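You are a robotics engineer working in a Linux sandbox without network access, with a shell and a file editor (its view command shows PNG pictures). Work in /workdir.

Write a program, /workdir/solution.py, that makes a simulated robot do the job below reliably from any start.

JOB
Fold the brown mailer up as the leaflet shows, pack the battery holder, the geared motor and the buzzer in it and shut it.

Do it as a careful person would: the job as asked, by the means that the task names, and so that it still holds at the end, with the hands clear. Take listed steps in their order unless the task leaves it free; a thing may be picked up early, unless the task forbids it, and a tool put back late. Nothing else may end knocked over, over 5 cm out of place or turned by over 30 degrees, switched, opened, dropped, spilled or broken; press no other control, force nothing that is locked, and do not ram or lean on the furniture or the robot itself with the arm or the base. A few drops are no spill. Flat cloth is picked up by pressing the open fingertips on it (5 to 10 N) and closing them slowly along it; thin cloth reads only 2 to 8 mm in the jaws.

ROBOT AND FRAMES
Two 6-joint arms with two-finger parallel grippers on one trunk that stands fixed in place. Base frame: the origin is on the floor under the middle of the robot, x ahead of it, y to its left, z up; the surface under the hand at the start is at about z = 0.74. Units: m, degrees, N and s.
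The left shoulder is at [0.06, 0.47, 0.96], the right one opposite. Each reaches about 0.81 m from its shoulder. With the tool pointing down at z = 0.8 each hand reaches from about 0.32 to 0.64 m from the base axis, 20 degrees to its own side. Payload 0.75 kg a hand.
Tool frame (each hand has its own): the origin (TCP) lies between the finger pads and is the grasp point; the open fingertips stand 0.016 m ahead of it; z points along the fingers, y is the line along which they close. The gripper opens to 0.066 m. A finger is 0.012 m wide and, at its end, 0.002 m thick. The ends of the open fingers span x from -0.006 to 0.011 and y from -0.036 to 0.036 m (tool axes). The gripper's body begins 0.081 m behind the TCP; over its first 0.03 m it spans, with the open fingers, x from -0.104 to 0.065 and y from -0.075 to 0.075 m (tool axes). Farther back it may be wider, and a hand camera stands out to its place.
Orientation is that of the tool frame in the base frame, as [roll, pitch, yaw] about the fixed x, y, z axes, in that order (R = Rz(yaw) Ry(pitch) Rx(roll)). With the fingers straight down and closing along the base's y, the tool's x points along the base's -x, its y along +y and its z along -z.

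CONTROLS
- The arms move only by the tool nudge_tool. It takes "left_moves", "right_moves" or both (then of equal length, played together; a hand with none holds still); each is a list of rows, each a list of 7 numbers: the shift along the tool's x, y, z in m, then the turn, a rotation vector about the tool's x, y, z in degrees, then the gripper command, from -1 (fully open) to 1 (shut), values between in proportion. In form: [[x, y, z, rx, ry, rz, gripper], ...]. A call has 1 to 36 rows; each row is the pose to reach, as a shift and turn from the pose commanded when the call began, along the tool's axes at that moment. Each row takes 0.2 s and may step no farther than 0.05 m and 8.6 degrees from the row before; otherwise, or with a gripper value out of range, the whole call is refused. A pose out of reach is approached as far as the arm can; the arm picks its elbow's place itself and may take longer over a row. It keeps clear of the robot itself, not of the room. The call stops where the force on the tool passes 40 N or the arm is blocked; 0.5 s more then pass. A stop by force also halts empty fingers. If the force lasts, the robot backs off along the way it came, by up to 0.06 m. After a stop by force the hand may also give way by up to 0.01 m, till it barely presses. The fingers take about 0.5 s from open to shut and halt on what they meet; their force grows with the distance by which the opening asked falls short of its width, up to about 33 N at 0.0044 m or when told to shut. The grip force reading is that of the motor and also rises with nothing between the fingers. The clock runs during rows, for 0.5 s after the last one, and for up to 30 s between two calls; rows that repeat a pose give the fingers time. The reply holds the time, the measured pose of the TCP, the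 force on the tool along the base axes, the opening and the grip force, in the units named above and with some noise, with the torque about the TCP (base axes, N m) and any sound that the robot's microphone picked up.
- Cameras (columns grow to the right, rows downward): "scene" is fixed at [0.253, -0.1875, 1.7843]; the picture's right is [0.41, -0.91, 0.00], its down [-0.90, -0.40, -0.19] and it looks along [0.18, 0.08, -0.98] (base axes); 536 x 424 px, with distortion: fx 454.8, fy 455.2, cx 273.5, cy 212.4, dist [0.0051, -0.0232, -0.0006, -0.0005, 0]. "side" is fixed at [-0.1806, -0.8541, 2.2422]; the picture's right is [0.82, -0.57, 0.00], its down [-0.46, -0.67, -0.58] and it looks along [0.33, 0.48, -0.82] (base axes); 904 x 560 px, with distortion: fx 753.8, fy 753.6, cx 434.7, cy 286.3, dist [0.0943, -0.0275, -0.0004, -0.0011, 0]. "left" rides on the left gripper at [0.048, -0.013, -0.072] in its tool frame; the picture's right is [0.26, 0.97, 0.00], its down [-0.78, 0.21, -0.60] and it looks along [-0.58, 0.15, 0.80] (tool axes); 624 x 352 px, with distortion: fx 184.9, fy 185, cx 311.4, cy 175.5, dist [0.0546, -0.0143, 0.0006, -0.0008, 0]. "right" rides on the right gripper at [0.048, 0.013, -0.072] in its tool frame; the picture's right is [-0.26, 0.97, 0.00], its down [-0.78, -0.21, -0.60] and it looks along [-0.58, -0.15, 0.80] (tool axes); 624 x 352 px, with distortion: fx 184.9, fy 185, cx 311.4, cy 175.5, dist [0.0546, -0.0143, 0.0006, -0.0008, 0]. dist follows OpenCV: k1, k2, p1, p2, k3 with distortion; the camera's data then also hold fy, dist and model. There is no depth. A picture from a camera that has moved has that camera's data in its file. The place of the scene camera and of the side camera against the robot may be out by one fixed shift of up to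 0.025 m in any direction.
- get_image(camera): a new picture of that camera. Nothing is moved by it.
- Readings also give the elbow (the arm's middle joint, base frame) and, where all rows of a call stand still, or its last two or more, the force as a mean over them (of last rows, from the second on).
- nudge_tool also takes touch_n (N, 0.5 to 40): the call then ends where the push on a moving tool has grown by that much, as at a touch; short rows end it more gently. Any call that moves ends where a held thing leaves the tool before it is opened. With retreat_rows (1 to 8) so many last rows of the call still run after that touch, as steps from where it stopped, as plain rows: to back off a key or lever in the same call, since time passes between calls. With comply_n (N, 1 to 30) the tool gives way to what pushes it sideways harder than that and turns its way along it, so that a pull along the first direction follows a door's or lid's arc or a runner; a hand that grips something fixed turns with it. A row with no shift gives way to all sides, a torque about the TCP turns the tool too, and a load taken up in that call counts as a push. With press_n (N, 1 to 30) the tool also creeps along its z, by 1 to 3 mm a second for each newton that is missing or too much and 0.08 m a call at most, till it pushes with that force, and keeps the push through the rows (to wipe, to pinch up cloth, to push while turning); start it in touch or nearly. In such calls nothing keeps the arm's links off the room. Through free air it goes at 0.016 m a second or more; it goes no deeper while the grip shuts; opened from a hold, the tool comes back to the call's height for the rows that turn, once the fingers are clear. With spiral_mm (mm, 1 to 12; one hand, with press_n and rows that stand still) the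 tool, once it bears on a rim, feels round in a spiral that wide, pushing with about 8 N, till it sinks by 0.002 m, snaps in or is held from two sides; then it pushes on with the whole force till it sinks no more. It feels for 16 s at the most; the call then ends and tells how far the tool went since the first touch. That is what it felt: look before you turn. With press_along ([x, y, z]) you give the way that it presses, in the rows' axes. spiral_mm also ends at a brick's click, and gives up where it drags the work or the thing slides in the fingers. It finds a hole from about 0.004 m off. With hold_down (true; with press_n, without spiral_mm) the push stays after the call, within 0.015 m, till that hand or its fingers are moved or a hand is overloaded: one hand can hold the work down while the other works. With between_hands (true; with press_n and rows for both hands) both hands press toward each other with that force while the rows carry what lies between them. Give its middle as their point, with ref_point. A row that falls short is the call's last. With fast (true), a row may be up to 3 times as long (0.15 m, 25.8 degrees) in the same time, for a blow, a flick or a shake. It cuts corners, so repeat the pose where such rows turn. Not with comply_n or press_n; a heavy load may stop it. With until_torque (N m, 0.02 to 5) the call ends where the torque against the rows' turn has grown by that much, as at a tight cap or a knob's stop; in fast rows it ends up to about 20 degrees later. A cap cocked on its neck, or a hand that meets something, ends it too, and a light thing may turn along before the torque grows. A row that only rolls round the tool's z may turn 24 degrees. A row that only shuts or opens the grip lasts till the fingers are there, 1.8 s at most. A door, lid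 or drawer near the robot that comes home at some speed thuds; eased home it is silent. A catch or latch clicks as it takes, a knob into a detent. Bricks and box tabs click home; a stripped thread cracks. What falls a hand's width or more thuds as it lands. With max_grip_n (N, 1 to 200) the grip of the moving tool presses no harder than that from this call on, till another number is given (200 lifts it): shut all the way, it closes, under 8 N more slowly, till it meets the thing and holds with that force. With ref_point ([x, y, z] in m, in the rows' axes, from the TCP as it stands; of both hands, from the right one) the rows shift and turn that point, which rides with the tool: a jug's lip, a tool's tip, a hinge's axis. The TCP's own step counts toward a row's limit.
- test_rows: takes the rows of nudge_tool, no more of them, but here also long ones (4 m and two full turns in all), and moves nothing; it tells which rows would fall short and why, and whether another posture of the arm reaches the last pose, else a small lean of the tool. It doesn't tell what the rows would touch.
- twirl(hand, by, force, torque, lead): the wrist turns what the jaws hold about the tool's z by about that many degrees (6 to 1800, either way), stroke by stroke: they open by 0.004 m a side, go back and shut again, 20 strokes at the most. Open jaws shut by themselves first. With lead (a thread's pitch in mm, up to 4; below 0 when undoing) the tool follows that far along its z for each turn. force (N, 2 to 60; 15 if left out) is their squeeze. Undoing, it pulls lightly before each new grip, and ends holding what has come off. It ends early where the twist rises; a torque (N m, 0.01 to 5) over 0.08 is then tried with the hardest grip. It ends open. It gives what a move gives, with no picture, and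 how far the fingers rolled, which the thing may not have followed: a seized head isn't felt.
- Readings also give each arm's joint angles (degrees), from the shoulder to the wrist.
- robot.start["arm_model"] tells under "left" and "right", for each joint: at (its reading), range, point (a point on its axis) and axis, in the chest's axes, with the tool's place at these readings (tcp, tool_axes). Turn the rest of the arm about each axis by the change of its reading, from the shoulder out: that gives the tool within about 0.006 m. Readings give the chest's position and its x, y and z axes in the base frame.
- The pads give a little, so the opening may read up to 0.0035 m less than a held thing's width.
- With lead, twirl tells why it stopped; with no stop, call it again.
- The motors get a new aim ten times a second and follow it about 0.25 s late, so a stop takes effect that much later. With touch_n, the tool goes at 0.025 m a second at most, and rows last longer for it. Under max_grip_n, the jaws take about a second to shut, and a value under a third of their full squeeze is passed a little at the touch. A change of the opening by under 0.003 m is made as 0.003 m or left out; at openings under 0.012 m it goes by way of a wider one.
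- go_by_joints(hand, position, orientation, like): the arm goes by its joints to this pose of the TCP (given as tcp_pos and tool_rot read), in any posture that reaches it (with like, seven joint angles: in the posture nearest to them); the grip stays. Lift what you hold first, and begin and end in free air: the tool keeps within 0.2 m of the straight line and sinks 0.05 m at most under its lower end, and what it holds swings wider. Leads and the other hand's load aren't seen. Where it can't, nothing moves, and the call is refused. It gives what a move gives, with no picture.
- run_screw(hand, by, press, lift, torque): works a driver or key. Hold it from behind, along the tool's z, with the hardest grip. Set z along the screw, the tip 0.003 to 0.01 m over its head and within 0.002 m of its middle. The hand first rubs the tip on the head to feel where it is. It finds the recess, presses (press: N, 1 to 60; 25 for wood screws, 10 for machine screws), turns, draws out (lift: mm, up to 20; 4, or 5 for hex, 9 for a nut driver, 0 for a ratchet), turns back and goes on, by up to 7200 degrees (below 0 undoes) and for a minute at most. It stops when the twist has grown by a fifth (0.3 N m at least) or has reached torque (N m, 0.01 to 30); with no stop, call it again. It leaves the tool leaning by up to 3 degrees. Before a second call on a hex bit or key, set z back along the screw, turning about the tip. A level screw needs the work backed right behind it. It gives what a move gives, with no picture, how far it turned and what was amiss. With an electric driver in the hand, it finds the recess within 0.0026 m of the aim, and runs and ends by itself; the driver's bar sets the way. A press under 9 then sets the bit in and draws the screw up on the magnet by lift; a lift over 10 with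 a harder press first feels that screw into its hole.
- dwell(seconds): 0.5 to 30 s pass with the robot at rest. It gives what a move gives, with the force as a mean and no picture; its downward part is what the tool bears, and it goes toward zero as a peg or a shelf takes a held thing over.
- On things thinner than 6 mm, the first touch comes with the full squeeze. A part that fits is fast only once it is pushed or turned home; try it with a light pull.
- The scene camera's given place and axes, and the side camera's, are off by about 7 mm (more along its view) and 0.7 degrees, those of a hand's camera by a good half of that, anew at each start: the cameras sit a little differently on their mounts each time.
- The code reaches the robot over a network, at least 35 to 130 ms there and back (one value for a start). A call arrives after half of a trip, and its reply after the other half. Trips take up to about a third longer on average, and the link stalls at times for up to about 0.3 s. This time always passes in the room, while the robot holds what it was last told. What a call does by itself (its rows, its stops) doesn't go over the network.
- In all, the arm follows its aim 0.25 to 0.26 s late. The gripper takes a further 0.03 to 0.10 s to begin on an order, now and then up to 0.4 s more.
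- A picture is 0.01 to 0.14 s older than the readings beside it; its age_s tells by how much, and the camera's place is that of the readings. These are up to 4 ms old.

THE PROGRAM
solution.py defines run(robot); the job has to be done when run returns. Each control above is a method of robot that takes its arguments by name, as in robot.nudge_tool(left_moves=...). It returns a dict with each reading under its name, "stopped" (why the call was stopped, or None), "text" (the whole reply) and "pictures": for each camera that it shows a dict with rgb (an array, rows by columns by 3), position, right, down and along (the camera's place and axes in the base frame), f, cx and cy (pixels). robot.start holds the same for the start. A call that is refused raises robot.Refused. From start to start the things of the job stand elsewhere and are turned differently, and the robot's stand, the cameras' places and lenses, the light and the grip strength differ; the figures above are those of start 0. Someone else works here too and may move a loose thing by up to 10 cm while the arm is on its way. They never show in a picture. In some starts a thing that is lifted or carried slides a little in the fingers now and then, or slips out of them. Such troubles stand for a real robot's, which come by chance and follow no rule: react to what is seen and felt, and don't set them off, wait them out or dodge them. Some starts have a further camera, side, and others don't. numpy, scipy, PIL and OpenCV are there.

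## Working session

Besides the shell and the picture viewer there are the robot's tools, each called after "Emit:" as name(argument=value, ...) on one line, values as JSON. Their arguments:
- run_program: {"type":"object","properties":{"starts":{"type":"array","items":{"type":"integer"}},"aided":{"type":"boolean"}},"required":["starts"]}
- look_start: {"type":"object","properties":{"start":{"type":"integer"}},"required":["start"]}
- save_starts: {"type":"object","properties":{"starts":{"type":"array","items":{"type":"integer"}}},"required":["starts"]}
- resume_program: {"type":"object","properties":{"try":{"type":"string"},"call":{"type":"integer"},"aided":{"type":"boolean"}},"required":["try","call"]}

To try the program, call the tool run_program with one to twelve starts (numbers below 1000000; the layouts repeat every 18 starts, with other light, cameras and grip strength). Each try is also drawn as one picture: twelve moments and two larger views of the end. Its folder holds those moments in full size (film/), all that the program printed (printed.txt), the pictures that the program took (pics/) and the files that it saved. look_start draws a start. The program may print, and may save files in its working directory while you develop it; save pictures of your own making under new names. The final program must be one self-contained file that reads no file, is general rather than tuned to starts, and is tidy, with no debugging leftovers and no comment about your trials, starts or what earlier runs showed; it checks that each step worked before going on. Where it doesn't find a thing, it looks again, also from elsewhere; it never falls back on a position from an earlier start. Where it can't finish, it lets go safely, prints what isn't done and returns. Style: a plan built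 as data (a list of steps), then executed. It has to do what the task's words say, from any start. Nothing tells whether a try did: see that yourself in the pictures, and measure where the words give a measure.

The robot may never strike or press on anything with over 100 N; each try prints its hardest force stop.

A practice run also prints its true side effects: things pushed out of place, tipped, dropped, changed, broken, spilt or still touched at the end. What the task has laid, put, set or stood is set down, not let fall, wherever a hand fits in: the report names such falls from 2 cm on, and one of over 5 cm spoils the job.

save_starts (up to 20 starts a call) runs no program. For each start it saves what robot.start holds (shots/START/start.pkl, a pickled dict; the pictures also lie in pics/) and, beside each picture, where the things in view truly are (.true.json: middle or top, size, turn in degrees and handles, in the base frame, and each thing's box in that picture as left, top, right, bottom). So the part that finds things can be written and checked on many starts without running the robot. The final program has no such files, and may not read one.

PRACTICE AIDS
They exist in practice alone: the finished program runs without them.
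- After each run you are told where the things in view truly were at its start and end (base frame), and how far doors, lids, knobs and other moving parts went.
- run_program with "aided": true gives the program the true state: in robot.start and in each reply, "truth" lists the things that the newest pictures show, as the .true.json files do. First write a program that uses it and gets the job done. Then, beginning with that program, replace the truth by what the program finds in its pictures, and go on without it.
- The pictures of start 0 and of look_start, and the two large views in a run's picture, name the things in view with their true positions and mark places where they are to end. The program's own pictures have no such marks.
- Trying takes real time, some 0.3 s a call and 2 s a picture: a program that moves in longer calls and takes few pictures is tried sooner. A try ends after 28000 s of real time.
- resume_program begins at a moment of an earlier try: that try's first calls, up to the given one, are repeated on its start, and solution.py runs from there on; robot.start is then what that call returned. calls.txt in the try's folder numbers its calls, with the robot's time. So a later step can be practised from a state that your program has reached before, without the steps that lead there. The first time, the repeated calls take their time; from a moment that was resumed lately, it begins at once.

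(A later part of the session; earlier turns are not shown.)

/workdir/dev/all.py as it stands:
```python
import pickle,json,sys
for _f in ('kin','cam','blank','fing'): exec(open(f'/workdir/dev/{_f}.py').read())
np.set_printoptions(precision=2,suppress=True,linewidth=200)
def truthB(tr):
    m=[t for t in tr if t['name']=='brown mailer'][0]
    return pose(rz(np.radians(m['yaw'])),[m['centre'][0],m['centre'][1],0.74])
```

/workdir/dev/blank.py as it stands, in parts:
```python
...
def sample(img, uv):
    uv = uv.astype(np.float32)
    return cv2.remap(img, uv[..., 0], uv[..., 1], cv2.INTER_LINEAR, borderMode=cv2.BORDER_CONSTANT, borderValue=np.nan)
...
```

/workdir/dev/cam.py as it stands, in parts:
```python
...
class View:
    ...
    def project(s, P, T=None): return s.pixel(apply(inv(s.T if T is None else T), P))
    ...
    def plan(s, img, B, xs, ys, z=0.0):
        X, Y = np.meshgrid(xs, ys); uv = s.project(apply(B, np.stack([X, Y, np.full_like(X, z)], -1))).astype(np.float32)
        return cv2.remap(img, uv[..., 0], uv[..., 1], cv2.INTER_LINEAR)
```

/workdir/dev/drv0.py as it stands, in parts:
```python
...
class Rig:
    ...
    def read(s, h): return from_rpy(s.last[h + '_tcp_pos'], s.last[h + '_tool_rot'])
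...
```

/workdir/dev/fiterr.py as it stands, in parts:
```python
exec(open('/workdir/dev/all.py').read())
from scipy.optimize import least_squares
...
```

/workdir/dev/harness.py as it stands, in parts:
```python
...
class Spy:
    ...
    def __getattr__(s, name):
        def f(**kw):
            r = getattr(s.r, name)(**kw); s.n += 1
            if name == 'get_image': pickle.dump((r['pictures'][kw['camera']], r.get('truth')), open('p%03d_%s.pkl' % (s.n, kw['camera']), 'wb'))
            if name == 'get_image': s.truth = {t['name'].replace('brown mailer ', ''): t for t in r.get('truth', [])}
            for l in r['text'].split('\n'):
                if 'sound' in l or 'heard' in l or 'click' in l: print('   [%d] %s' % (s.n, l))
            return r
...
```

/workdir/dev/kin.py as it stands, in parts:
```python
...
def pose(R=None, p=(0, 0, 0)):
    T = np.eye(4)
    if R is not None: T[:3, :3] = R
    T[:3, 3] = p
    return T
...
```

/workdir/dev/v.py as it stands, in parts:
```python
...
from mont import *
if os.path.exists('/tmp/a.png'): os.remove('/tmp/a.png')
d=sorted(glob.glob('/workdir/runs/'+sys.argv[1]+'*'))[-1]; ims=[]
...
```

```bash
cd /workdir
cat > /tmp/t.py <<'E'
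exec(open('/workdir/dev/all.py').read())
D=[pickle.load(open(f'/workdir/shots/{s}/start.pkl','rb')) for s in range(18)]
V=[View(d['pictures'][c]) for d in D for c in ('scene','side')]
G=[cv2.GaussianBlur(v.rgb.mean(-1).astype(np.float32),(0,0),1) for v in V]
best=[]
ys=np.linspace(-0.33,0.33,40)
for z in np.arange(0.76,0.96,0.005):
    for x in np.arange(0.1,0.22,0.002):
        s=0
        for v,g in zip(V,G):
            a=sample(g,v.project(np.c_[0*ys+x+0.006,ys,0*ys+z])[None]);b=sample(g,v.project(np.c_[0*ys+x-0.006,ys,0*ys+z])[None])
            s+=np.nansum(a-b)
        best.append((s,x,z))
print([(int(a),round(b,3),round(c,3)) for a,b,c in sorted(best)[::-1][:6]])
ims=[]
xs=np.arange(0.62,-0.62,-0.004);ys=np.arange(0.95,0.0,-0.004)
for s,d in enumerate(D):
    v=View(d['pictures']['scene']); im=v.plan(v.rgb,pose(np.array([[0,1,0],[1,0,0],[0,0,-1.]]),[0,0,0.74]),xs,ys)
    w=View(d['pictures']['side']); i2=w.plan(w.rgb,pose(np.array([[0,1,0],[1,0,0],[0,0,-1.]]),[0,0,0.74]),xs,ys)
    im=np.where((im.max(-1,keepdims=True)<70)&(i2.max(-1,keepdims=True)>70),i2,im)
    for x in (0.2,0.4,0.6,0.8):
        for y in (-0.4,-0.2,0,0.2,0.4): cv2.circle(im,(int((0.62-y)/0.004),int((0.95-x)/0.004)),1,(255,0,0),-1)
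    cv2.putText(im,str(s),(3,20),0,0.7,(255,0,0),2); ims.append(im)
ims+=[0*ims[0]]*2
cv2.imwrite('/tmp/a.png',np.vstack([np.hstack(ims[i:i+5]) for i in range(0,20,5)])[...,::-1])
E
python3 /tmp/t.py
```

```text
[(30412, np.float64(0.176), np.float64(0.865)), (30306, np.float64(0.176), np.float64(0.9)), (30230, np.float64(0.176), np.float64(0.86)), (30116, np.float64(0.176), np.float64(0.905)), (29871, np.float64(0.176), np.float64(0.895)), (29653, np.float64(0.176), np.float64(0.87))]
```

View /tmp/a.png

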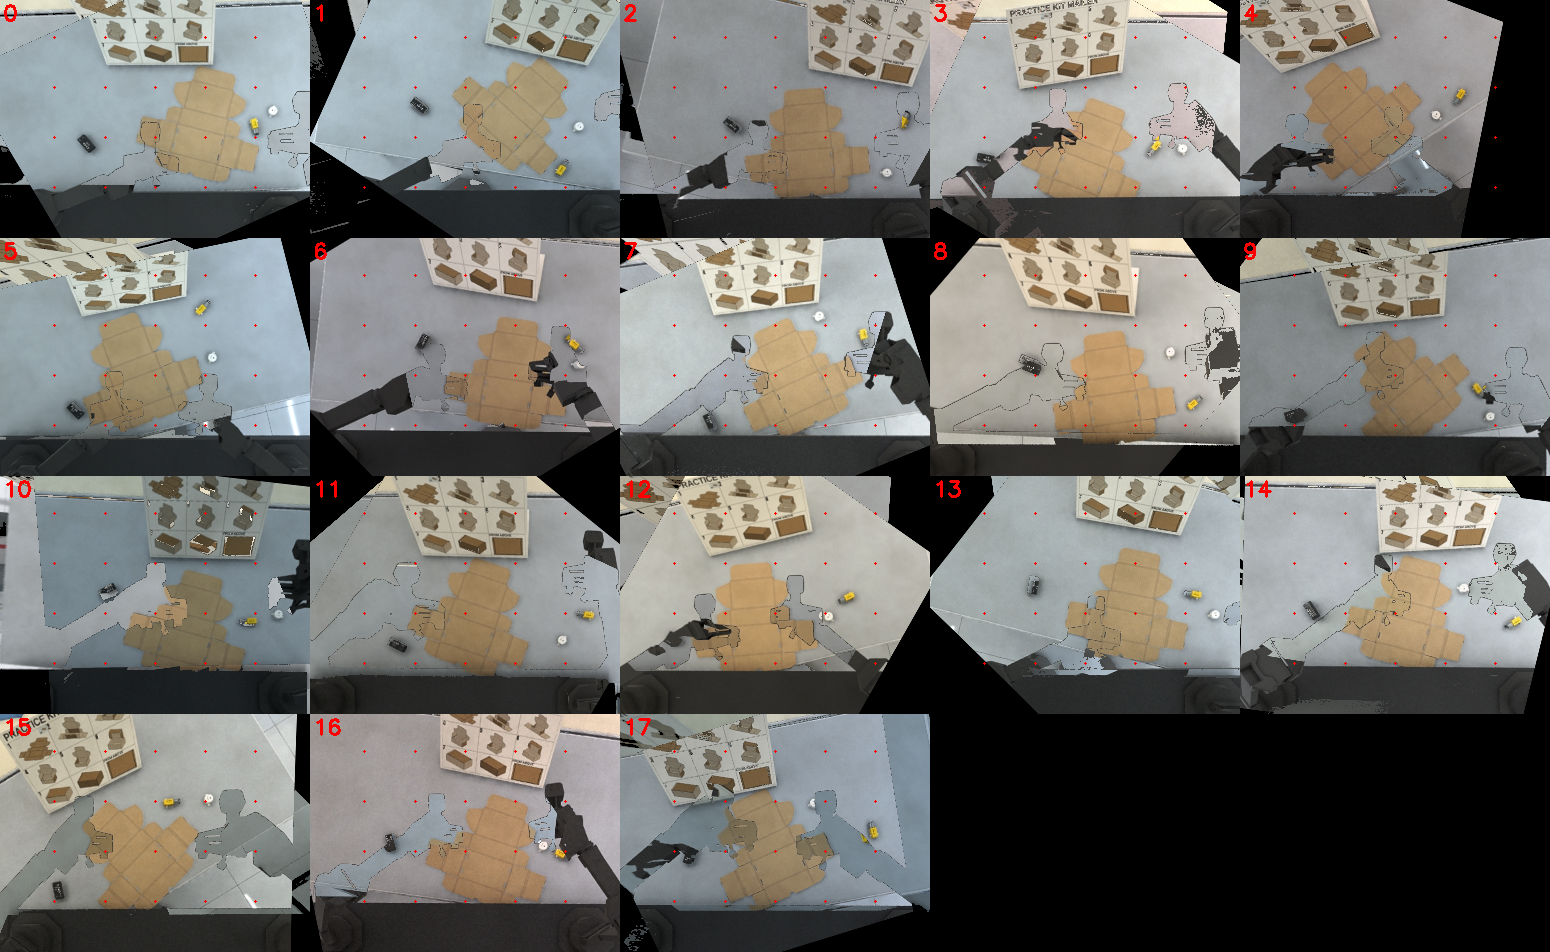

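```bash
cd /workdir; ls dev runs; wc -l dev/*.py
```

```text
dev:
all.py
arm.py
blank.py
cal0.py
cam.py
drv0.py
exp1.py
exp2.py
exp3.py
exp4.py
exp5.py
exp6.py
fing.py
fiterr.py
harness.py
kin.py
mk.sh
mont.py
ortho.py
regall.py
util.py
v.py

runs:
002_start0
003_start12
003_start14
004_start14
005_start14
006_start14
007_start14
008_start14
009_start14
    6 dev/all.py
  109 dev/arm.py
   62 dev/blank.py
   40 dev/cal0.py
   22 dev/cam.py
   40 dev/drv0.py
   32 dev/exp1.py
   30 dev/exp2.py
   22 dev/exp3.py
   23 dev/exp4.py
   26 dev/exp5.py
   21 dev/exp6.py
   29 dev/fing.py
   38 dev/fiterr.py
   36 dev/harness.py
   51 dev/kin.py
   14 dev/mont.py
   31 dev/ortho.py
   17 dev/regall.py
    7 dev/util.py
   18 dev/v.py
  674 total
```

```bash
cd /workdir/dev; cat kin.py cam.py blank.py
```

```text
import numpy as np
from scipy.spatial.transform import Rotation as Rot
HANDS = ('left', 'right')
def rx(a):
    c, s = np.cos(a), np.sin(a); return np.array([[1, 0, 0], [0, c, -s], [0, s, c]])
def ry(a):
    c, s = np.cos(a), np.sin(a); return np.array([[c, 0, s], [0, 1, 0], [-s, 0, c]])
def rz(a):
    c, s = np.cos(a), np.sin(a); return np.array([[c, -s, 0], [s, c, 0], [0, 0, 1]])
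def pose(R=None, p=(0, 0, 0)):
    T = np.eye(4)
    if R is not None: T[:3, :3] = R
    T[:3, 3] = p
    return T
def inv(T): return pose(T[:3, :3].T, -T[:3, :3].T @ T[:3, 3])
def apply(T, P): return np.asarray(P, float) @ T[:3, :3].T + T[:3, 3]
def rotvec(R): return Rot.from_matrix(R).as_rotvec()
def exp6(v): return pose(Rot.from_rotvec(v[3:]).as_matrix(), v[:3])
def log6(T): return np.r_[T[:3, 3], rotvec(T[:3, :3])]
def unit(v):
    v = np.asarray(v, float); return v / np.linalg.norm(v)
def from_rpy(p, rpy): return pose(Rot.from_euler('xyz', rpy, degrees=True).as_matrix(), p)
SHOULDER = {'left': np.array([0.06, 0.47, 0.96]), 'right': np.array([0.06, -0.47, 0.96])}
UPPER, FORE, HAND = np.array([0.06, 0, 0.3]), 0.3, 0.1997
Q_LO = np.radians([-175, -104, 2, -175, -105, -175]); Q_HI = np.radians([175, 70, 178, 175, 126, 175])
def chain(h, q):
    """frames after each joint (own joint convention, same for both arms)"""
    R1 = rz(q[0]); R2 = R1 @ ry(q[1]); p0 = SHOULDER[h]
    p1 = p0 + R2 @ UPPER; R3 = R2 @ ry(q[2]); R4 = R3 @ rz(q[3])
    p2 = p1 + R3[:, 2] * FORE; R5 = R4 @ ry(q[4]); R6 = R5 @ rz(q[5])
    return [pose(R1, p0), pose(R2, p0), pose(R3, p1), pose(R4, p2), pose(R5, p2), pose(R6, p2 + R6[:, 2] * HAND)]
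def fk(h, q): return chain(h, q)[-1]
def ik(h, T, near=None, flip=None):
    w = T[:3, 3] - T[:3, 2] * HAND - SHOULDER[h]
    a = np.linalg.norm(UPPER); off = np.arctan2(UPPER[0], UPPER[2]); d = np.linalg.norm(w)
    if d >= a + FORE: return None
    q1 = np.arctan2(w[1], w[0])
    q2 = np.arctan2(np.hypot(w[0], w[1]), w[2]) - np.arccos(np.clip((a * a + d * d - FORE ** 2) / (2 * a * d), -1, 1)) - off
    q3 = np.pi - np.arccos(np.clip((a * a + FORE ** 2 - d * d) / (2 * a * FORE), -1, 1)) + off
    M = (rz(q1) @ ry(q2 + q3)).T @ T[:3, :3]
    sols = []
    for s in (1, -1):
        q5 = s * np.arccos(np.clip(M[2, 2], -1, 1))
        sols.append(np.array([q1, q2, q3, np.arctan2(s * M[1, 2], s * M[0, 2]), q5, np.arctan2(s * M[2, 1], -s * M[2, 0])]))
    if flip is not None: return sols[flip]
    if near is None: return sols[0]
    for q in sols: q[3:] = near[3:] + (q[3:] - near[3:] + np.pi) % (2 * np.pi) - np.pi
    return min(sols, key=lambda q: np.abs(q - near).sum())
def q_read(h, a):
    a = np.radians(np.delete(np.array(a, float), 2))
    return a * (np.array([-1, 1, 1, -1, 1, -1]) if h == 'left' else 1)
import cv2
class View:
    def __init__(s, pic):
        s.rgb = np.asarray(pic['rgb']); s.f = np.array([pic['f'], pic.get('fy', pic['f'])]); s.c = np.array([pic['cx'], pic['cy']])
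        s.dist = np.array(pic.get('dist', np.zeros(5)), float)
        U, _, V = np.linalg.svd(np.c_[pic['right'], pic['down'], pic['along']])
        s.given = pose(U @ V, pic['position']); s.T = s.given.copy(); s.h, s.w = s.rgb.shape[:2]
    def pixel(s, X):
        z = np.maximum(X[..., 2], 1e-4); x, y = X[..., 0] / z, X[..., 1] / z
        k1, k2, p1, p2, k3 = s.dist; r2 = np.minimum(x * x + y * y, 4.2); g = 1 + r2 * (k1 + r2 * (k2 + r2 * k3))
        return np.stack([x * g + 2 * p1 * x * y + p2 * (r2 + 2 * x * x), y * g + p1 * (r2 + 2 * y * y) + 2 * p2 * x * y], -1) * s.f + s.c
    def project(s, P, T=None): return s.pixel(apply(inv(s.T if T is None else T), P))
    def rays(s, uv):
        K = np.array([[s.f[0], 0, s.c[0]], [0, s.f[1], s.c[1]], [0, 0, 1]])
        xy = cv2.undistortPointsIter(np.asarray(uv, float).reshape(-1, 1, 2), K, s.dist, None, None, (cv2.TERM_CRITERIA_COUNT, 30, 0)).reshape(-1, 2)
        return np.c_[xy, np.ones(len(xy))]
    def on_plane(s, uv, z):
        d = s.rays(uv) @ s.T[:3, :3].T
        return s.T[:3, 3] + d * ((z - s.T[2, 3]) / d[:, 2])[:, None]
    def plan(s, img, B, xs, ys, z=0.0):
        X, Y = np.meshgrid(xs, ys); uv = s.project(apply(B, np.stack([X, Y, np.full_like(X, z)], -1))).astype(np.float32)
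        return cv2.remap(img, uv[..., 0], uv[..., 1], cv2.INTER_LINEAR)
HALF_OUTLINE = np.array([[12, -127], [95, -127], [95, -124.5], [124, -124], [148, -111.5], [148, -65], [148, -60], [165.5, -60], [166.3, -57], [240, -53], [240, 53], [166.3, 57], [165.5, 60], [148, 60], [148, 65], [148, 111.5], [124, 124], [100, 124.5], [100, 132.5], [113, 141], [128, 156], [144, 180], [144.3, 213], [87, 236], [81.5, 242], [81.5, 288], [77, 298], [66, 303], [0, 303]]) * 1e-3
NO_EDGE = (1, 5, 7, 9, 11, 13, 17, 23)
HALF_LINES = np.array([[0, -59, 88, -59], [0, 59, 88, 59], [0, 127, 80, 127], [0, 241, 76, 241], [95, -120, 95, -66], [95, 66, 95, 120], [87.5, 137, 87.5, 230], [98.3, -15, 98.3, 15],
                       [90.5, 21, 90.5, 41], [90.5, -41, 90.5, -21], [100, 61, 143, 61], [100, -61, 143, -61]]) * 1e-3
def blank_marks(step=0.005):
    """points along the blank's outline (with outward normals) and along its dark lines"""
    P, N, K = [], [], []
    def add(a, b, sign, kind):
        n = int(np.linalg.norm(b - a) / step); t = unit(b - a)
        for k in range(n):
            P.append(a + (b - a) * (k + 0.5) / n); N.append(sign * np.array([t[1], -t[0]])); K.append(kind)
    for m in (1, -1):
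        H = HALF_OUTLINE * [m, 1]
        for i in range(len(H) - 1):
            if i not in NO_EDGE: add(H[i], H[i + 1], m, i)
        add(np.array([0.24 * m, -0.018]), np.array([0.24 * m, 0.018]), m, 9)
        for i, l in enumerate(HALF_LINES * [m, 1, m, 1]): add(l[:2], l[2:], m, 100 + i)
    return np.array(P), np.array(N), np.array(K)
def brownness(rgb):
    f = cv2.GaussianBlur(rgb.astype(np.float32), (0, 0), 0.7)
    return (f[..., 0] - f[..., 2]) / (f.sum(-1) + 30), f.mean(-1)
def sample(img, uv):
    uv = uv.astype(np.float32)
    return cv2.remap(img, uv[..., 0], uv[..., 1], cv2.INTER_LINEAR, borderMode=cv2.BORDER_CONSTANT, borderValue=np.nan)
def peak(score, ss, reach):
    k = np.clip(np.argmax(score * (1 - 0.3 * np.abs(ss) / (reach + 1)), 1), 1, len(ss) - 2); i = np.arange(len(k))
    a0, a1, a2 = score[i, k - 1], score[i, k], score[i, k + 1]
    ok = (a0 > 0) & (a2 > 0) & (a1 >= a0) & (a1 >= a2)
    return ss[k] + 0.5 * (ss[1] - ss[0]) * (a0 - a2) / np.minimum(a0 - 2 * a1 + a2, -1e-6), np.where(ok, a1, 0)
def find_marks(v, C, reach, feat, marks):
    """C: camera pose in the blank's frame; returns model points, picture normals and found pixels"""
    br, lum = feat; EP, EN, K = marks; line = K >= 100
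    z = np.where((((C[:2, 3] - EP) * EN).sum(1) > 0) & ~line, 0.0, 0.003)
    P = np.c_[EP, z]; X = apply(inv(C), P); uv = v.pixel(X)
    t = v.project(P + 0.001 * np.c_[-EN[:, 1], EN[:, 0], 0 * z], C) - uv; t /= np.linalg.norm(t, axis=1)[:, None] + 1e-9
    n = np.c_[t[:, 1], -t[:, 0]]; mm = (n * (v.project(P + 0.001 * np.c_[EN, 0 * z], C) - uv)).sum(1)
    n *= np.sign(mm)[:, None]; mm = np.abs(mm)
    ss = np.arange(-reach, reach + 0.01, 0.5); G = uv[:, None] + ss[None, :, None] * n[:, None]; N = n[:, None]; Tn = t[:, None]
    floor = 0.4 * np.percentile(lum, 85)
    step = sample(br, G - 1.5 * N) - sample(br, G + 1.5 * N)
    clear = np.minimum(sample(lum, G - 3.5 * N), sample(lum, G + 3.5 * N)) > floor
    d1, a1 = peak(np.where(clear & np.isfinite(step), step, -1), ss, reach)
    W = np.clip(4 * mm, 2.5, 12)[:, None, None] * N
    L = lambda G: (sample(lum, G) + sample(lum, G + 2 * Tn) + sample(lum, G - 2 * Tn)) / 3
    la, lb, lc = L(G - W), L(G + W), (L(G) + L(G + 0.2 * W) + L(G - 0.2 * W)) / 3
    ridge = 1 - 2 * lc / (la + lb + 1)
    clear = (np.minimum(la, lb) > floor) & (np.abs(la - lb) < 0.2 * la) & (np.minimum(sample(br, G - W), sample(br, G + W)) > 0.6 * np.percentile(br, 95))
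    d2, a2 = peak(np.where(clear & np.isfinite(ridge), ridge, -1), ss, reach)
    ok = np.where(line, (a2 > 0.035) & (mm > 0.35), a1 > 0.05) & (X[:, 2] > 0.02) & (np.hypot(X[:, 0], X[:, 1]) < 2.05 * X[:, 2])
    return P[ok], n[ok], (uv + np.where(line, d2, d1)[:, None] * n)[ok], np.nonzero(ok)[0], mm[ok]
def register(v, C0, reaches=(24, 16, 10, 6, 4, 3, 3), prior=(0.01, 0.06), marks=None):
    feat = brownness(v.rgb); marks = marks or blank_marks(); x = np.zeros(6); W = np.repeat(1 / np.array(prior), 3)
    for reach in reaches:
        P, n, uv, idx, mm = find_marks(v, C0 @ exp6(x), reach, feat, marks)
        if len(P) < 10: return None
        res = lambda x: ((v.project(P, C0 @ exp6(x)) - uv) * n).sum(1)
        for it in range(4):
            r = res(x); J = np.stack([(res(x + e) - r) / 1e-5 for e in 1e-5 * np.eye(6)], 1)
            sc = np.hypot(max(reach / 5, 0.5), 0.3 * mm); w = 1 / (1 + (r / sc) ** 2) / sc ** 2 / 3
            H = J.T @ (J * w[:, None]); x = x - np.linalg.solve(H + np.diag(W ** 2), J.T @ (w * r) + W ** 2 * x)
    r = res(x)
    return dict(C=C0 @ exp6(x), H=H, r=r, P=P, n=n, uv=uv, idx=idx, x=x, mm=mm)
```

```bash
cd /workdir/dev; cat fing.py arm.py cal0.py harness.py util.py mk.sh v.py exp6.py
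```

```text
TIP_A, TIP_B = np.array([0.0083, 0.0019, 0.0153]), np.array([-0.0014, 0.0, 0.0153])
def finger_marks(width):
    """points on the fingers' outline in the tool frame, the outline's direction there and a point inside"""
    da, db, ex = np.array([0.2, 0.44, -1]), np.array([-0.35, 0.1, -1]), np.array([1., 0, 0])
    steps = np.arange(0.003, 0.03, 0.003)
    lines = [(TIP_A + t * da, da) for t in steps] + [(TIP_B + t * db, db) for t in steps] + [(TIP_B + t * ex, ex) for t in (0.0025, 0.004, 0.0055, 0.007)]
    inside = (TIP_A + TIP_B + 0.02 * (da + db)) / 2
    P = np.array([(p + [0, width / 2, 0]) * [1, s, 1] for s in (1, -1) for p, d in lines])
    D = np.array([d * [1, s, 1] for s in (1, -1) for p, d in lines])
    I = np.array([(inside + [0, width / 2, 0]) * [1, s, 1] for s in (1, -1) for p, d in lines])
    return P, D, I
def find_fingers(v, M, width, reach):
    P, D, I = finger_marks(width); uv = v.project(P, M); t = v.project(P + 0.001 * D, M) - uv
    n = np.c_[t[:, 1], -t[:, 0]] / np.linalg.norm(t, axis=1)[:, None]; n *= np.sign((n * (uv - v.project(I, M))).sum(1))[:, None]
    lum = cv2.GaussianBlur(v.rgb.mean(-1).astype(np.float32), (0, 0), 0.6); bright = np.percentile(lum, 85)
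    ss = np.arange(-reach, reach + 0.01, 0.5); N = n[:, None]; G = uv[:, None] + ss[None, :, None] * N
    step = (sample(lum, G + N) - sample(lum, G - N)) / bright
    clear = (sample(lum, G - 2.5 * N) < 0.45 * bright) & (sample(lum, G + 2.5 * N) > 0.55 * bright)
    d, a = peak(np.where(clear & np.isfinite(step), step, -1), ss, reach); ok = a > 0.12
    return P[ok], n[ok], (uv + d[:, None] * n)[ok]
def solve(res, x, sigma, x0, scale, rounds=4):
    """robust least squares with a Gaussian prior; returns the solution and its information matrix"""
    W = 1 / np.asarray(sigma, float) ** 2
    for k in range(rounds):
        r = res(x)
        if k % 2 == 0: J = np.stack([(res(x + e) - r) / 1e-6 for e in 1e-6 * np.eye(len(x))], 1)
        w = 1 / (1 + (r / scale) ** 2); H = J.T @ (J * w[:, None])
        x = x - np.linalg.solve(H + np.diag(W), J.T @ (w * r) + W * (x - x0))
    return x, H
TABLE = 0.74
def tool_pose(p, z, x_hint):
    z = unit(z); x = np.asarray(x_hint, float); x = unit(x - z * (x @ z))
    return pose(np.c_[x, np.cross(z, x), z], p)
def flat(x, y, yaw): return pose(rz(yaw), [x, y, TABLE])
def gravity(h, q):
    c = chain(h, q)
    masses = [(1, 0.8, apply(c[1], [0.02, 0, 0.21])), (2, 0.32, apply(c[2], [0, 0, 0.1])), (3, 0.41, apply(c[2], [0, 0, 0.25])), (4, 0.115, apply(c[4], [0, 0, 0.04])), (5, 0.85, apply(c[5], [-0.015, 0, -0.105]))]
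    out = np.zeros(6)
    for j, k in ((1, 1), (2, 1), (3, 2), (4, 1)):
        a = c[j][:3, k]
        out[j] = sum(9.81 * m * ((p - c[j][:3, 3]) @ [a[1], -a[0], 0]) for i, m, p in masses if i >= j)
    return out
SAG = np.radians([0, 0.14, 0.11, 0.55, 0.15, 0]); PLAY = np.radians([0.12, 0.1, 0.42, 0.18, 0.2, 0.22]); PLAY_LOAD = np.radians([0, 0.075, 0, 0, 0, 0])
CAL_SIGMA = np.r_[[0.003] * 3, [0.005] * 3, [0.005] * 3, [0.008] * 3, [0.015] * 3, [0.06] * 3]
class Arm:
    def __init__(s, h, start):
        s.h = h; s.x = np.zeros(18); s.grip = -1.0; s.views = []; s.fingers = []
        s.q = q_read(h, start[h + '_joint angles']); s.take(start)
        s.mount0 = inv(s.read) @ View(start['pictures'][h]).given
        s.q_cmd = s.q.copy(); s.q_aim = s.q.copy(); s.side = np.zeros(6); s.bias = np.zeros(6); s.cmd = s.read.copy()
    def take(s, r):
        s.read = from_rpy(r[s.h + '_tcp_pos'], r[s.h + '_tool_rot']); s.width = r[s.h + '_grip_width']
        q = q_read(s.h, r[s.h + '_joint angles']); fine = ik(s.h, s.read, q)
        s.q = fine if fine is not None and np.abs(fine - q).max() < 0.02 else q
        s.force = np.array(r[s.h + '_ft_force'])
    def tool(s, q=None, x=None):
        x = s.x if x is None else x; S = pose(p=SHOULDER[s.h])
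        return S @ exp6(x[:6]) @ inv(S) @ fk(s.h, (s.q if q is None else q) + x[12:])
    def mount(s, x=None): return s.mount0 @ exp6((s.x if x is None else x)[6:12])
    def joints(s, T, near):
        S = pose(p=SHOULDER[s.h]); q = ik(s.h, S @ inv(exp6(s.x[:6])) @ inv(S) @ T, near + s.x[12:])
        return None if q is None else q - s.x[12:]
    def aim(s): return s.tool(s.q_aim)
    def order(s, q):
        """the motor command that brings the joints from their last aim to q against weight and friction"""
        s.side = np.clip(s.side + (q - s.q_aim) / np.radians(0.1), -1, 1); s.q_aim = q; g = gravity(s.h, q)
        s.q_cmd = q - SAG * g + (PLAY + PLAY_LOAD * np.abs(g)) * s.side + s.bias
        return fk(s.h, s.q_cmd)
def calibrate(arms, B, views):
    """fits both arms' joint zeros, stands and camera mounts, and the blank's place, to the registered views"""
    def res(x):
        Bx = B @ pose(rz(x[38]), [x[36], x[37], 0]); out = []
        for i, a in enumerate(arms):
            xa = x[18 * i:18 * i + 18]; M = a.mount(xa)
            out += [L @ log6(inv(Bx @ C) @ a.tool(q, xa) @ M) for h, q, C, L in views if h == a.h]
            out += [((v.project(P, M) - uv) * n).sum(1) for v, P, n, uv in a.fingers]
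        return np.concatenate(out)
    x = np.r_[arms[0].x, arms[1].x, 0, 0, 0]
    for scale in (30, 2.5): x, H = solve(res, x, np.r_[CAL_SIGMA, CAL_SIGMA, 0.015, 0.015, 0.03], np.zeros(39), scale)
    arms[0].x, arms[1].x = x[:18], x[18:36]
    return B @ pose(rz(x[38]), [x[36], x[37], 0]), res(x)
def whiten(H): return np.linalg.inv(np.linalg.cholesky(np.linalg.inv(H + np.eye(6)) + np.diag([0.0004 ** 2] * 3 + [0.002 ** 2] * 3)))
class Trouble(Exception): pass
class Rig:
    def __init__(s, robot):
        s.robot = robot; s.arm = {h: Arm(h, robot.start) for h in HANDS}; s.reply = robot.start
    def take(s, r):
        s.reply = r
        for a in s.arm.values(): a.take(r)
    def jump(s, h, q):
        a = s.arm[h]; T = a.order(q)
        s.take(s.robot.go_by_joints(hand=h, position=T[:3, 3].tolist(), orientation=Rot.from_matrix(T[:3, :3]).as_euler('xyz', degrees=True).tolist(), like=np.insert(np.degrees(q * q_read(h, [np.degrees(1)] * 7)), 2, 0).tolist()))
        a.cmd = T
    def play(s, paths, grips=None, **kw):
        """paths: joint aims, one a row, for one or both hands"""
        n = max(len(p) for p in paths.values()); grips = grips or {}
        for i in range(0, n, 36):
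            moves = {}
            for h, p in paths.items():
                a = s.arm[h]; a.grip = grips.get(h, a.grip); back = inv(a.cmd); rows = []
                for q in (list(p) + [p[-1]] * n)[:n][i:i + 36]:
                    a.cmd = a.order(q); v = log6(back @ a.cmd); rows.append(np.r_[v[:3], np.degrees(v[3:]), a.grip].tolist())
                moves[h + '_moves'] = rows
            s.take(s.robot.nudge_tool(**moves, **kw))
            if s.reply['stopped']: raise Trouble(s.reply['stopped'])
    def track(s, h, poses, step=0.02, turn=5.0):
        """joint aims along straight lines through the poses"""
        a = s.arm[h]; q = a.q_aim; A = a.aim(); out = []
        for T in poses:
            d = T[:3, 3] - A[:3, 3]; w = rotvec(A[:3, :3].T @ T[:3, :3])
            n = int(max(np.linalg.norm(d) / step, np.degrees(np.linalg.norm(w)) / turn)) + 1
            for k in range(1, n + 1):
                q = a.joints(pose(A[:3, :3] @ Rot.from_rotvec(w * k / n).as_matrix(), A[:3, 3] + d * k / n), q)
                if q is None or (q < Q_LO + 0.02).any() or (q > Q_HI - 0.02).any(): raise Trouble('the %s hand cannot reach its aim %s' % (h, q if q is None else np.degrees(q)))
                out.append(q)
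            A = T
        return out
    def move(s, h, poses, step=0.02, grip=None, **kw):
        s.play({h: s.track(h, poses, step)}, None if grip is None else {h: grip}, **kw)
    def swing(s, h, q):
        a = s.arm[h]; Q = [a.q_aim + (q - a.q_aim) * t for t in np.linspace(0, 1, 21)]; T = [fk(h, x) for x in Q]
        d = np.array([log6(inv(A) @ B) for A, B in zip(T[:-1], T[1:])])
        n = int(20 * max(np.linalg.norm(d[:, :3], axis=1).max() / 0.032, np.degrees(np.linalg.norm(d[:, 3:], axis=1).max()) / 6.5)) + 1
        return [a.q_aim + (q - a.q_aim) * k / n for k in range(1, n + 1)]
    def settle(s, h, tol=0.0008, tries=4):
        a = s.arm[h]
        for k in range(tries):
            if np.linalg.norm(a.tool()[:3, 3] - a.aim()[:3, 3]) < tol: return
            e = a.q_aim - a.q; big = np.abs(e) > np.radians([0.06, 0.06, 0.08, 0.2, 0.12, 0.4])
            turn = big & (np.sign(e) * a.side < 0.5)
            a.side = np.where(big, np.sign(e), a.side); a.bias = a.bias + np.where(big & ~turn, 0.9 * e, 0)
            s.play({h: [a.q_aim] * 2})
    def look(s, cam):
        r = s.robot.get_image(camera=cam); v = View(r['pictures'][cam])
        if cam in HANDS:
            a = s.arm[cam]; q = ik(cam, v.given @ inv(a.mount0), a.q); v.q = a.q if q is None else q
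            v.T = a.tool(v.q) @ a.mount()
        return v
SIDE = {'left': 1, 'right': -1}
def park_q(rig, h): return rig.arm[h].joints(tool_pose([0.3, 0.47 * SIDE[h], 1.05], [0, 0, -1], [-1, 0, 0]), np.radians([0, 0, 100, 0, 80, 0]))
LOOKS = [(10, 90, 0, 0.02, 0.08), (40, 60, 50, 0.06, 0.08), (50, 100, 100, 0.0, 0.1), (15, 130, 60, 0.0, 0.02), (45, 110, -20, 0.08, 0.06), (40, 25, -50, 0.1, 0.06), (15, 0, -80, 0.04, 0.08), (50, 70, 0, 0.0, 0.03)]
def look_pose(rig, h, B, tilt, az, roll, ahead, aside):
    a = rig.arm[h]; sg = SIDE[h]; t, az, roll = np.radians([tilt, -sg * az, -sg * roll])
    R = rz(az) @ ry(-t) @ rz(-az) @ rz(roll) @ np.diag([-1., 1, -1])
    d = R @ unit([-0.3, 0, 0.95]); spot = B[:3, 3] + [ahead, sg * aside, 0]
    p = spot - d * 0.18 / max(-d[2], 0.7) - R @ a.mount0[:3, 3]; p[2] = max(p[2], TABLE + 0.09); p[0] = max(p[0], 0.3)
    for k in range(30):
        q = a.joints(pose(R, p), np.radians([-sg * 40, 20, 80, 0, 70, 0]))
        if q is not None and (q > Q_LO + 0.1).all() and (q < Q_HI - 0.1).all() and q[2] > 0.5: return q
        p[:2] += 0.015 * unit((SHOULDER[h] - p)[:2])
def fit_fingers(a, v):
    x = a.x[6:12].copy()
    for reach in (24, 16, 10, 6, 3):
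        P, n, uv = find_fingers(v, a.mount0 @ exp6(x), a.width, reach)
        if len(P) < 8: return
        x, H = solve(lambda x: ((v.project(P, a.mount0 @ exp6(x)) - uv) * n).sum(1), x, CAL_SIGMA[6:12], np.zeros(6), reach / 4)
    r = ((v.project(P, a.mount0 @ exp6(x)) - uv) * n).sum(1)
    if 0: print('fingers', len(P), np.abs(r).max().round(2), (x[:3] * 1e3).round(1), np.degrees(x[3:]).round(2))
    if (np.abs(r) < 0.7).sum() >= 36 and len(a.fingers) < 2: a.fingers.append((v, P, n, uv)); a.x[6:12] = x
def survey(rig, B):
    views = []; arms = [rig.arm[h] for h in HANDS]
    for h in HANDS: rig.jump(h, park_q(rig, h))
    for h in HANDS:
        for spec in LOOKS:
            q = look_pose(rig, h, B, *spec); a = rig.arm[h]
            rig.play({h: rig.swing(h, q) + [q] * 2}); v = rig.look(h)
            if len(a.fingers) < 2: fit_fingers(a, v); v.T = a.tool(v.q) @ a.mount()
            f = register(v, inv(B) @ v.T)
            good = 0 if f is None else (np.abs(f['r']) < 1.2).sum()
            if 0: print(h, np.degrees(q).round(), good, len(f['r']), (f['x'][:3] * 1e3).round(1), np.degrees(f['x'][3:]).round(1))
            if good >= 60 and good > 0.75 * len(f['r']):
                views.append((h, v.q, f['C'], whiten(f['H'])))
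                if len(views) % 2: B, r = calibrate(arms, B, views)
        rig.play({h: rig.swing(h, park_q(rig, h))})
    B, r = calibrate(arms, B, views)
    print('res', r.std().round(2), np.abs(r).max().round(1), B[:2, 3], np.degrees(np.arctan2(B[1, 0], B[0, 0])))
    for a in arms: print((a.x.reshape(6, 3) * np.array([1e3, 57.3, 1e3, 57.3, 57.3, 57.3])[:, None]).round(1).ravel())
    return B
import pickle, os, time
np.set_printoptions(precision=1, suppress=True, linewidth=200)
class Spy:
    def __init__(s, robot, n=0): s.r = robot; s.n = n; s.start = robot.start; s.Refused = robot.Refused; s.truth = {}; s.log = []
    def __getattr__(s, name):
        def f(**kw):
            r = getattr(s.r, name)(**kw); s.n += 1
            if name == 'get_image': pickle.dump((r['pictures'][kw['camera']], r.get('truth')), open('p%03d_%s.pkl' % (s.n, kw['camera']), 'wb'))
            if name == 'get_image': s.truth = {t['name'].replace('brown mailer ', ''): t for t in r.get('truth', [])}
            for l in r['text'].split('\n'):
                if 'sound' in l or 'heard' in l or 'click' in l: print('   [%d] %s' % (s.n, l))
            return r
        return f
def checkpoint(rig, name, **state):
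    import sys, types
    m = types.ModuleType(__name__); m.__dict__.update(globals()); sys.modules[__name__] = m
    spy = rig.robot; rig.robot = None
    pickle.dump((rig, spy.n, state), open('ck_%s.pkl' % name, 'wb')); rig.robot = spy
    print('CHECKPOINT', name, 'call', spy.n)
class _U(pickle.Unpickler):
    def find_class(s, m, n): return globals()[n] if n in globals() and not m.startswith(('numpy', 'scipy')) else super().find_class(m, n)
def restore(robot, path):
    rig, n, state = _U(open(path, 'rb')).load(); rig.robot = Spy(robot, n)
    return rig, state
SHORT = {'front wall': 'F', 'back wall': 'Bk', 'lid': 'lid', 'tuck flap': 'tuck'}
def short(n): return SHORT.get(n) or ''.join(w[0] for w in n.split()).upper()
def show(rig, tag, cams=('scene',), B=None):
    T = {}
    for c in cams: rig.look(c); T.update(rig.robot.truth)
    m = T.get('brown mailer'); s = ''
    if m: s = 'M%s %s t%s' % (m['centre'], m['yaw'], m['tilt'])
    print('[%d] %s:' % (rig.robot.n, tag), s, ' '.join('%s=%.1f' % (short(n), t['now']) for n, t in sorted(T.items()) if 'now' in t and abs(t['now']) > 0.15))
    return T
def truthB(tr):
    m = [t for t in tr if t['name'] == 'brown mailer'][0]
    return flat(m['centre'][0], m['centre'][1], np.radians(m['yaw']))
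def tip_pose(B,p,z,x,off):
    T=B@tool_pose(p,z,x); return T@pose(p=-np.array(off))
def relocate(rig,h,B):
    v=rig.look(h); f=register(v,inv(B)@v.T,reaches=(16,10,6,4,3),prior=(0.004,0.01)); L=whiten(f['H'])
    D=lambda x:B@pose(rz(x[2]),[x[0],x[1],0])
    x,_=solve(lambda x:L@log6(inv(D(x)@f['C'])@v.T),np.zeros(3),[0.05,0.05,0.2],np.zeros(3),100)
    print('reloc',x[:2]*1e3,np.degrees(x[2]).round(2),len(f['r']),(abs(f['r'])<1.2).sum()); return D(x)
#!/bin/bash
cd /workdir; cat dev/kin.py dev/cam.py dev/blank.py dev/fing.py dev/arm.py dev/cal0.py dev/harness.py dev/util.py "$@" > solution.py; python3 -c "import ast;ast.parse(open('solution.py').read())"
# usage: v.py RUNPREFIX cols scale n1 n2 ... (call numbers; a-b for range)
import sys,glob,pickle,os;sys.path.insert(0,'/workdir/dev')
from mont import *
if os.path.exists('/tmp/a.png'): os.remove('/tmp/a.png')
d=sorted(glob.glob('/workdir/runs/'+sys.argv[1]+'*'))[-1]; ims=[]
for a in sys.argv[4:]:
    cam=''
    if ':' in a: a,cam=a.split(':')
    r=a.split('-')
    for n in range(int(r[0]),int(r[-1])+1):
        for f in glob.glob(d+'/p%03d_%s*.pkl'%(n,cam)):
            p,_=pickle.load(open(f,'rb')); im=p['rgb'][...,::-1].copy()
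            if 'side' in f or 'scene' in f:
                X=np.array([0.36,0,0.8])-p['position']; u=p['f']*np.array([X@p['right'],X@p['down']])/(X@p['along'])+[p['cx'],p['cy']]
                k=1.25*p['f']/(X@p['along'])/500; im=cv2.warpAffine(im,np.array([[k*.64,0,u[0]-312*k*.64],[0,k*.64,u[1]-176*k*.64]]),(624,352),flags=cv2.WARP_INVERSE_MAP|cv2.INTER_CUBIC)
                im=(255*(im/255.)**0.8).astype(np.uint8)
            cv2.putText(im,f.split('/')[-1][1:-4],(3,18),0,0.7,(0,0,255),2); ims.append(im)
mont(ims,'/tmp/a.png',int(sys.argv[2]),float(sys.argv[3]))
def run(robot):
    rig,st=restore(robot,'/workdir/runs/008_start14/ck_under.pkl'); B=st['B']
    h='left'; a=rig.arm[h]; C=[0.0035,0,0.0155]
    def P(x,y,z,el=62,O=C):
        e=np.radians(el); zz=[np.cos(e),0,-np.sin(e)]; xx=[0,-1,0]
        return tip_pose(B,[x,y,z],zz,xx,O)
    lo=1 if (inv(B)@P(0,0,0))[2,1]<0 else -1; O=[0.0035,lo*0.034,0.0155]
    def arc(r,th,el=62,O=C): t=np.radians(th); return P(-0.098-r*np.cos(t),0.0,0.0005+r*np.sin(t),el,O)
    def rep(tag,cams=(h,'scene')):
        T=show(rig,tag+' %s'%(apply(inv(B)@a.tool(),C)*1e3),cams)
    rig.move(h,[arc(0.11,10,45,O),arc(0.06,20,45,O),arc(0.06,50,45,O),arc(0.06,25,45,O),arc(0.11,10,45,O),P(-0.26,0,0.015,62,O)],step=0.01)
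    rig.move(h,[P(-0.28,0,0.03,50)],grip=1); rep('closed')
    zz=[-0.6,0,-0.8]; R=lambda x,z:tip_pose(B,[x,0,z],zz,[0,-1,0],C)
    rig.move('right',[R(0.03,0.03),R(0.09,0.03),R(0.09,0.008)]); rig.move('right',[R(0.09,-0.002)],step=0.002); B=relocate(rig,h,B)
    for top in (70,90,110,130,150,165):
        el=lambda t:45+max(0,t-90)*0.2
        rig.move(h,[P(-0.26,0,0.01,45),arc(0.11,8,45),arc(0.06,20,45)]+[arc(0.06,t,el(t)) for t in np.linspace(20,top,10)],step=0.01); rep('up%d'%top)
        rig.move(h,[arc(0.06,t,el(t)) for t in np.linspace(top,20,10)]+[P(-0.22,0,0.01,45),P(-0.26,0,0.01,45)],step=0.01); rep('free')
    rig.take(rig.robot.dwell(seconds=30)); rep('later')
    rig.take(rig.robot.dwell(seconds=30)); rep('later')
    checkpoint(rig,'over',B=B)
```

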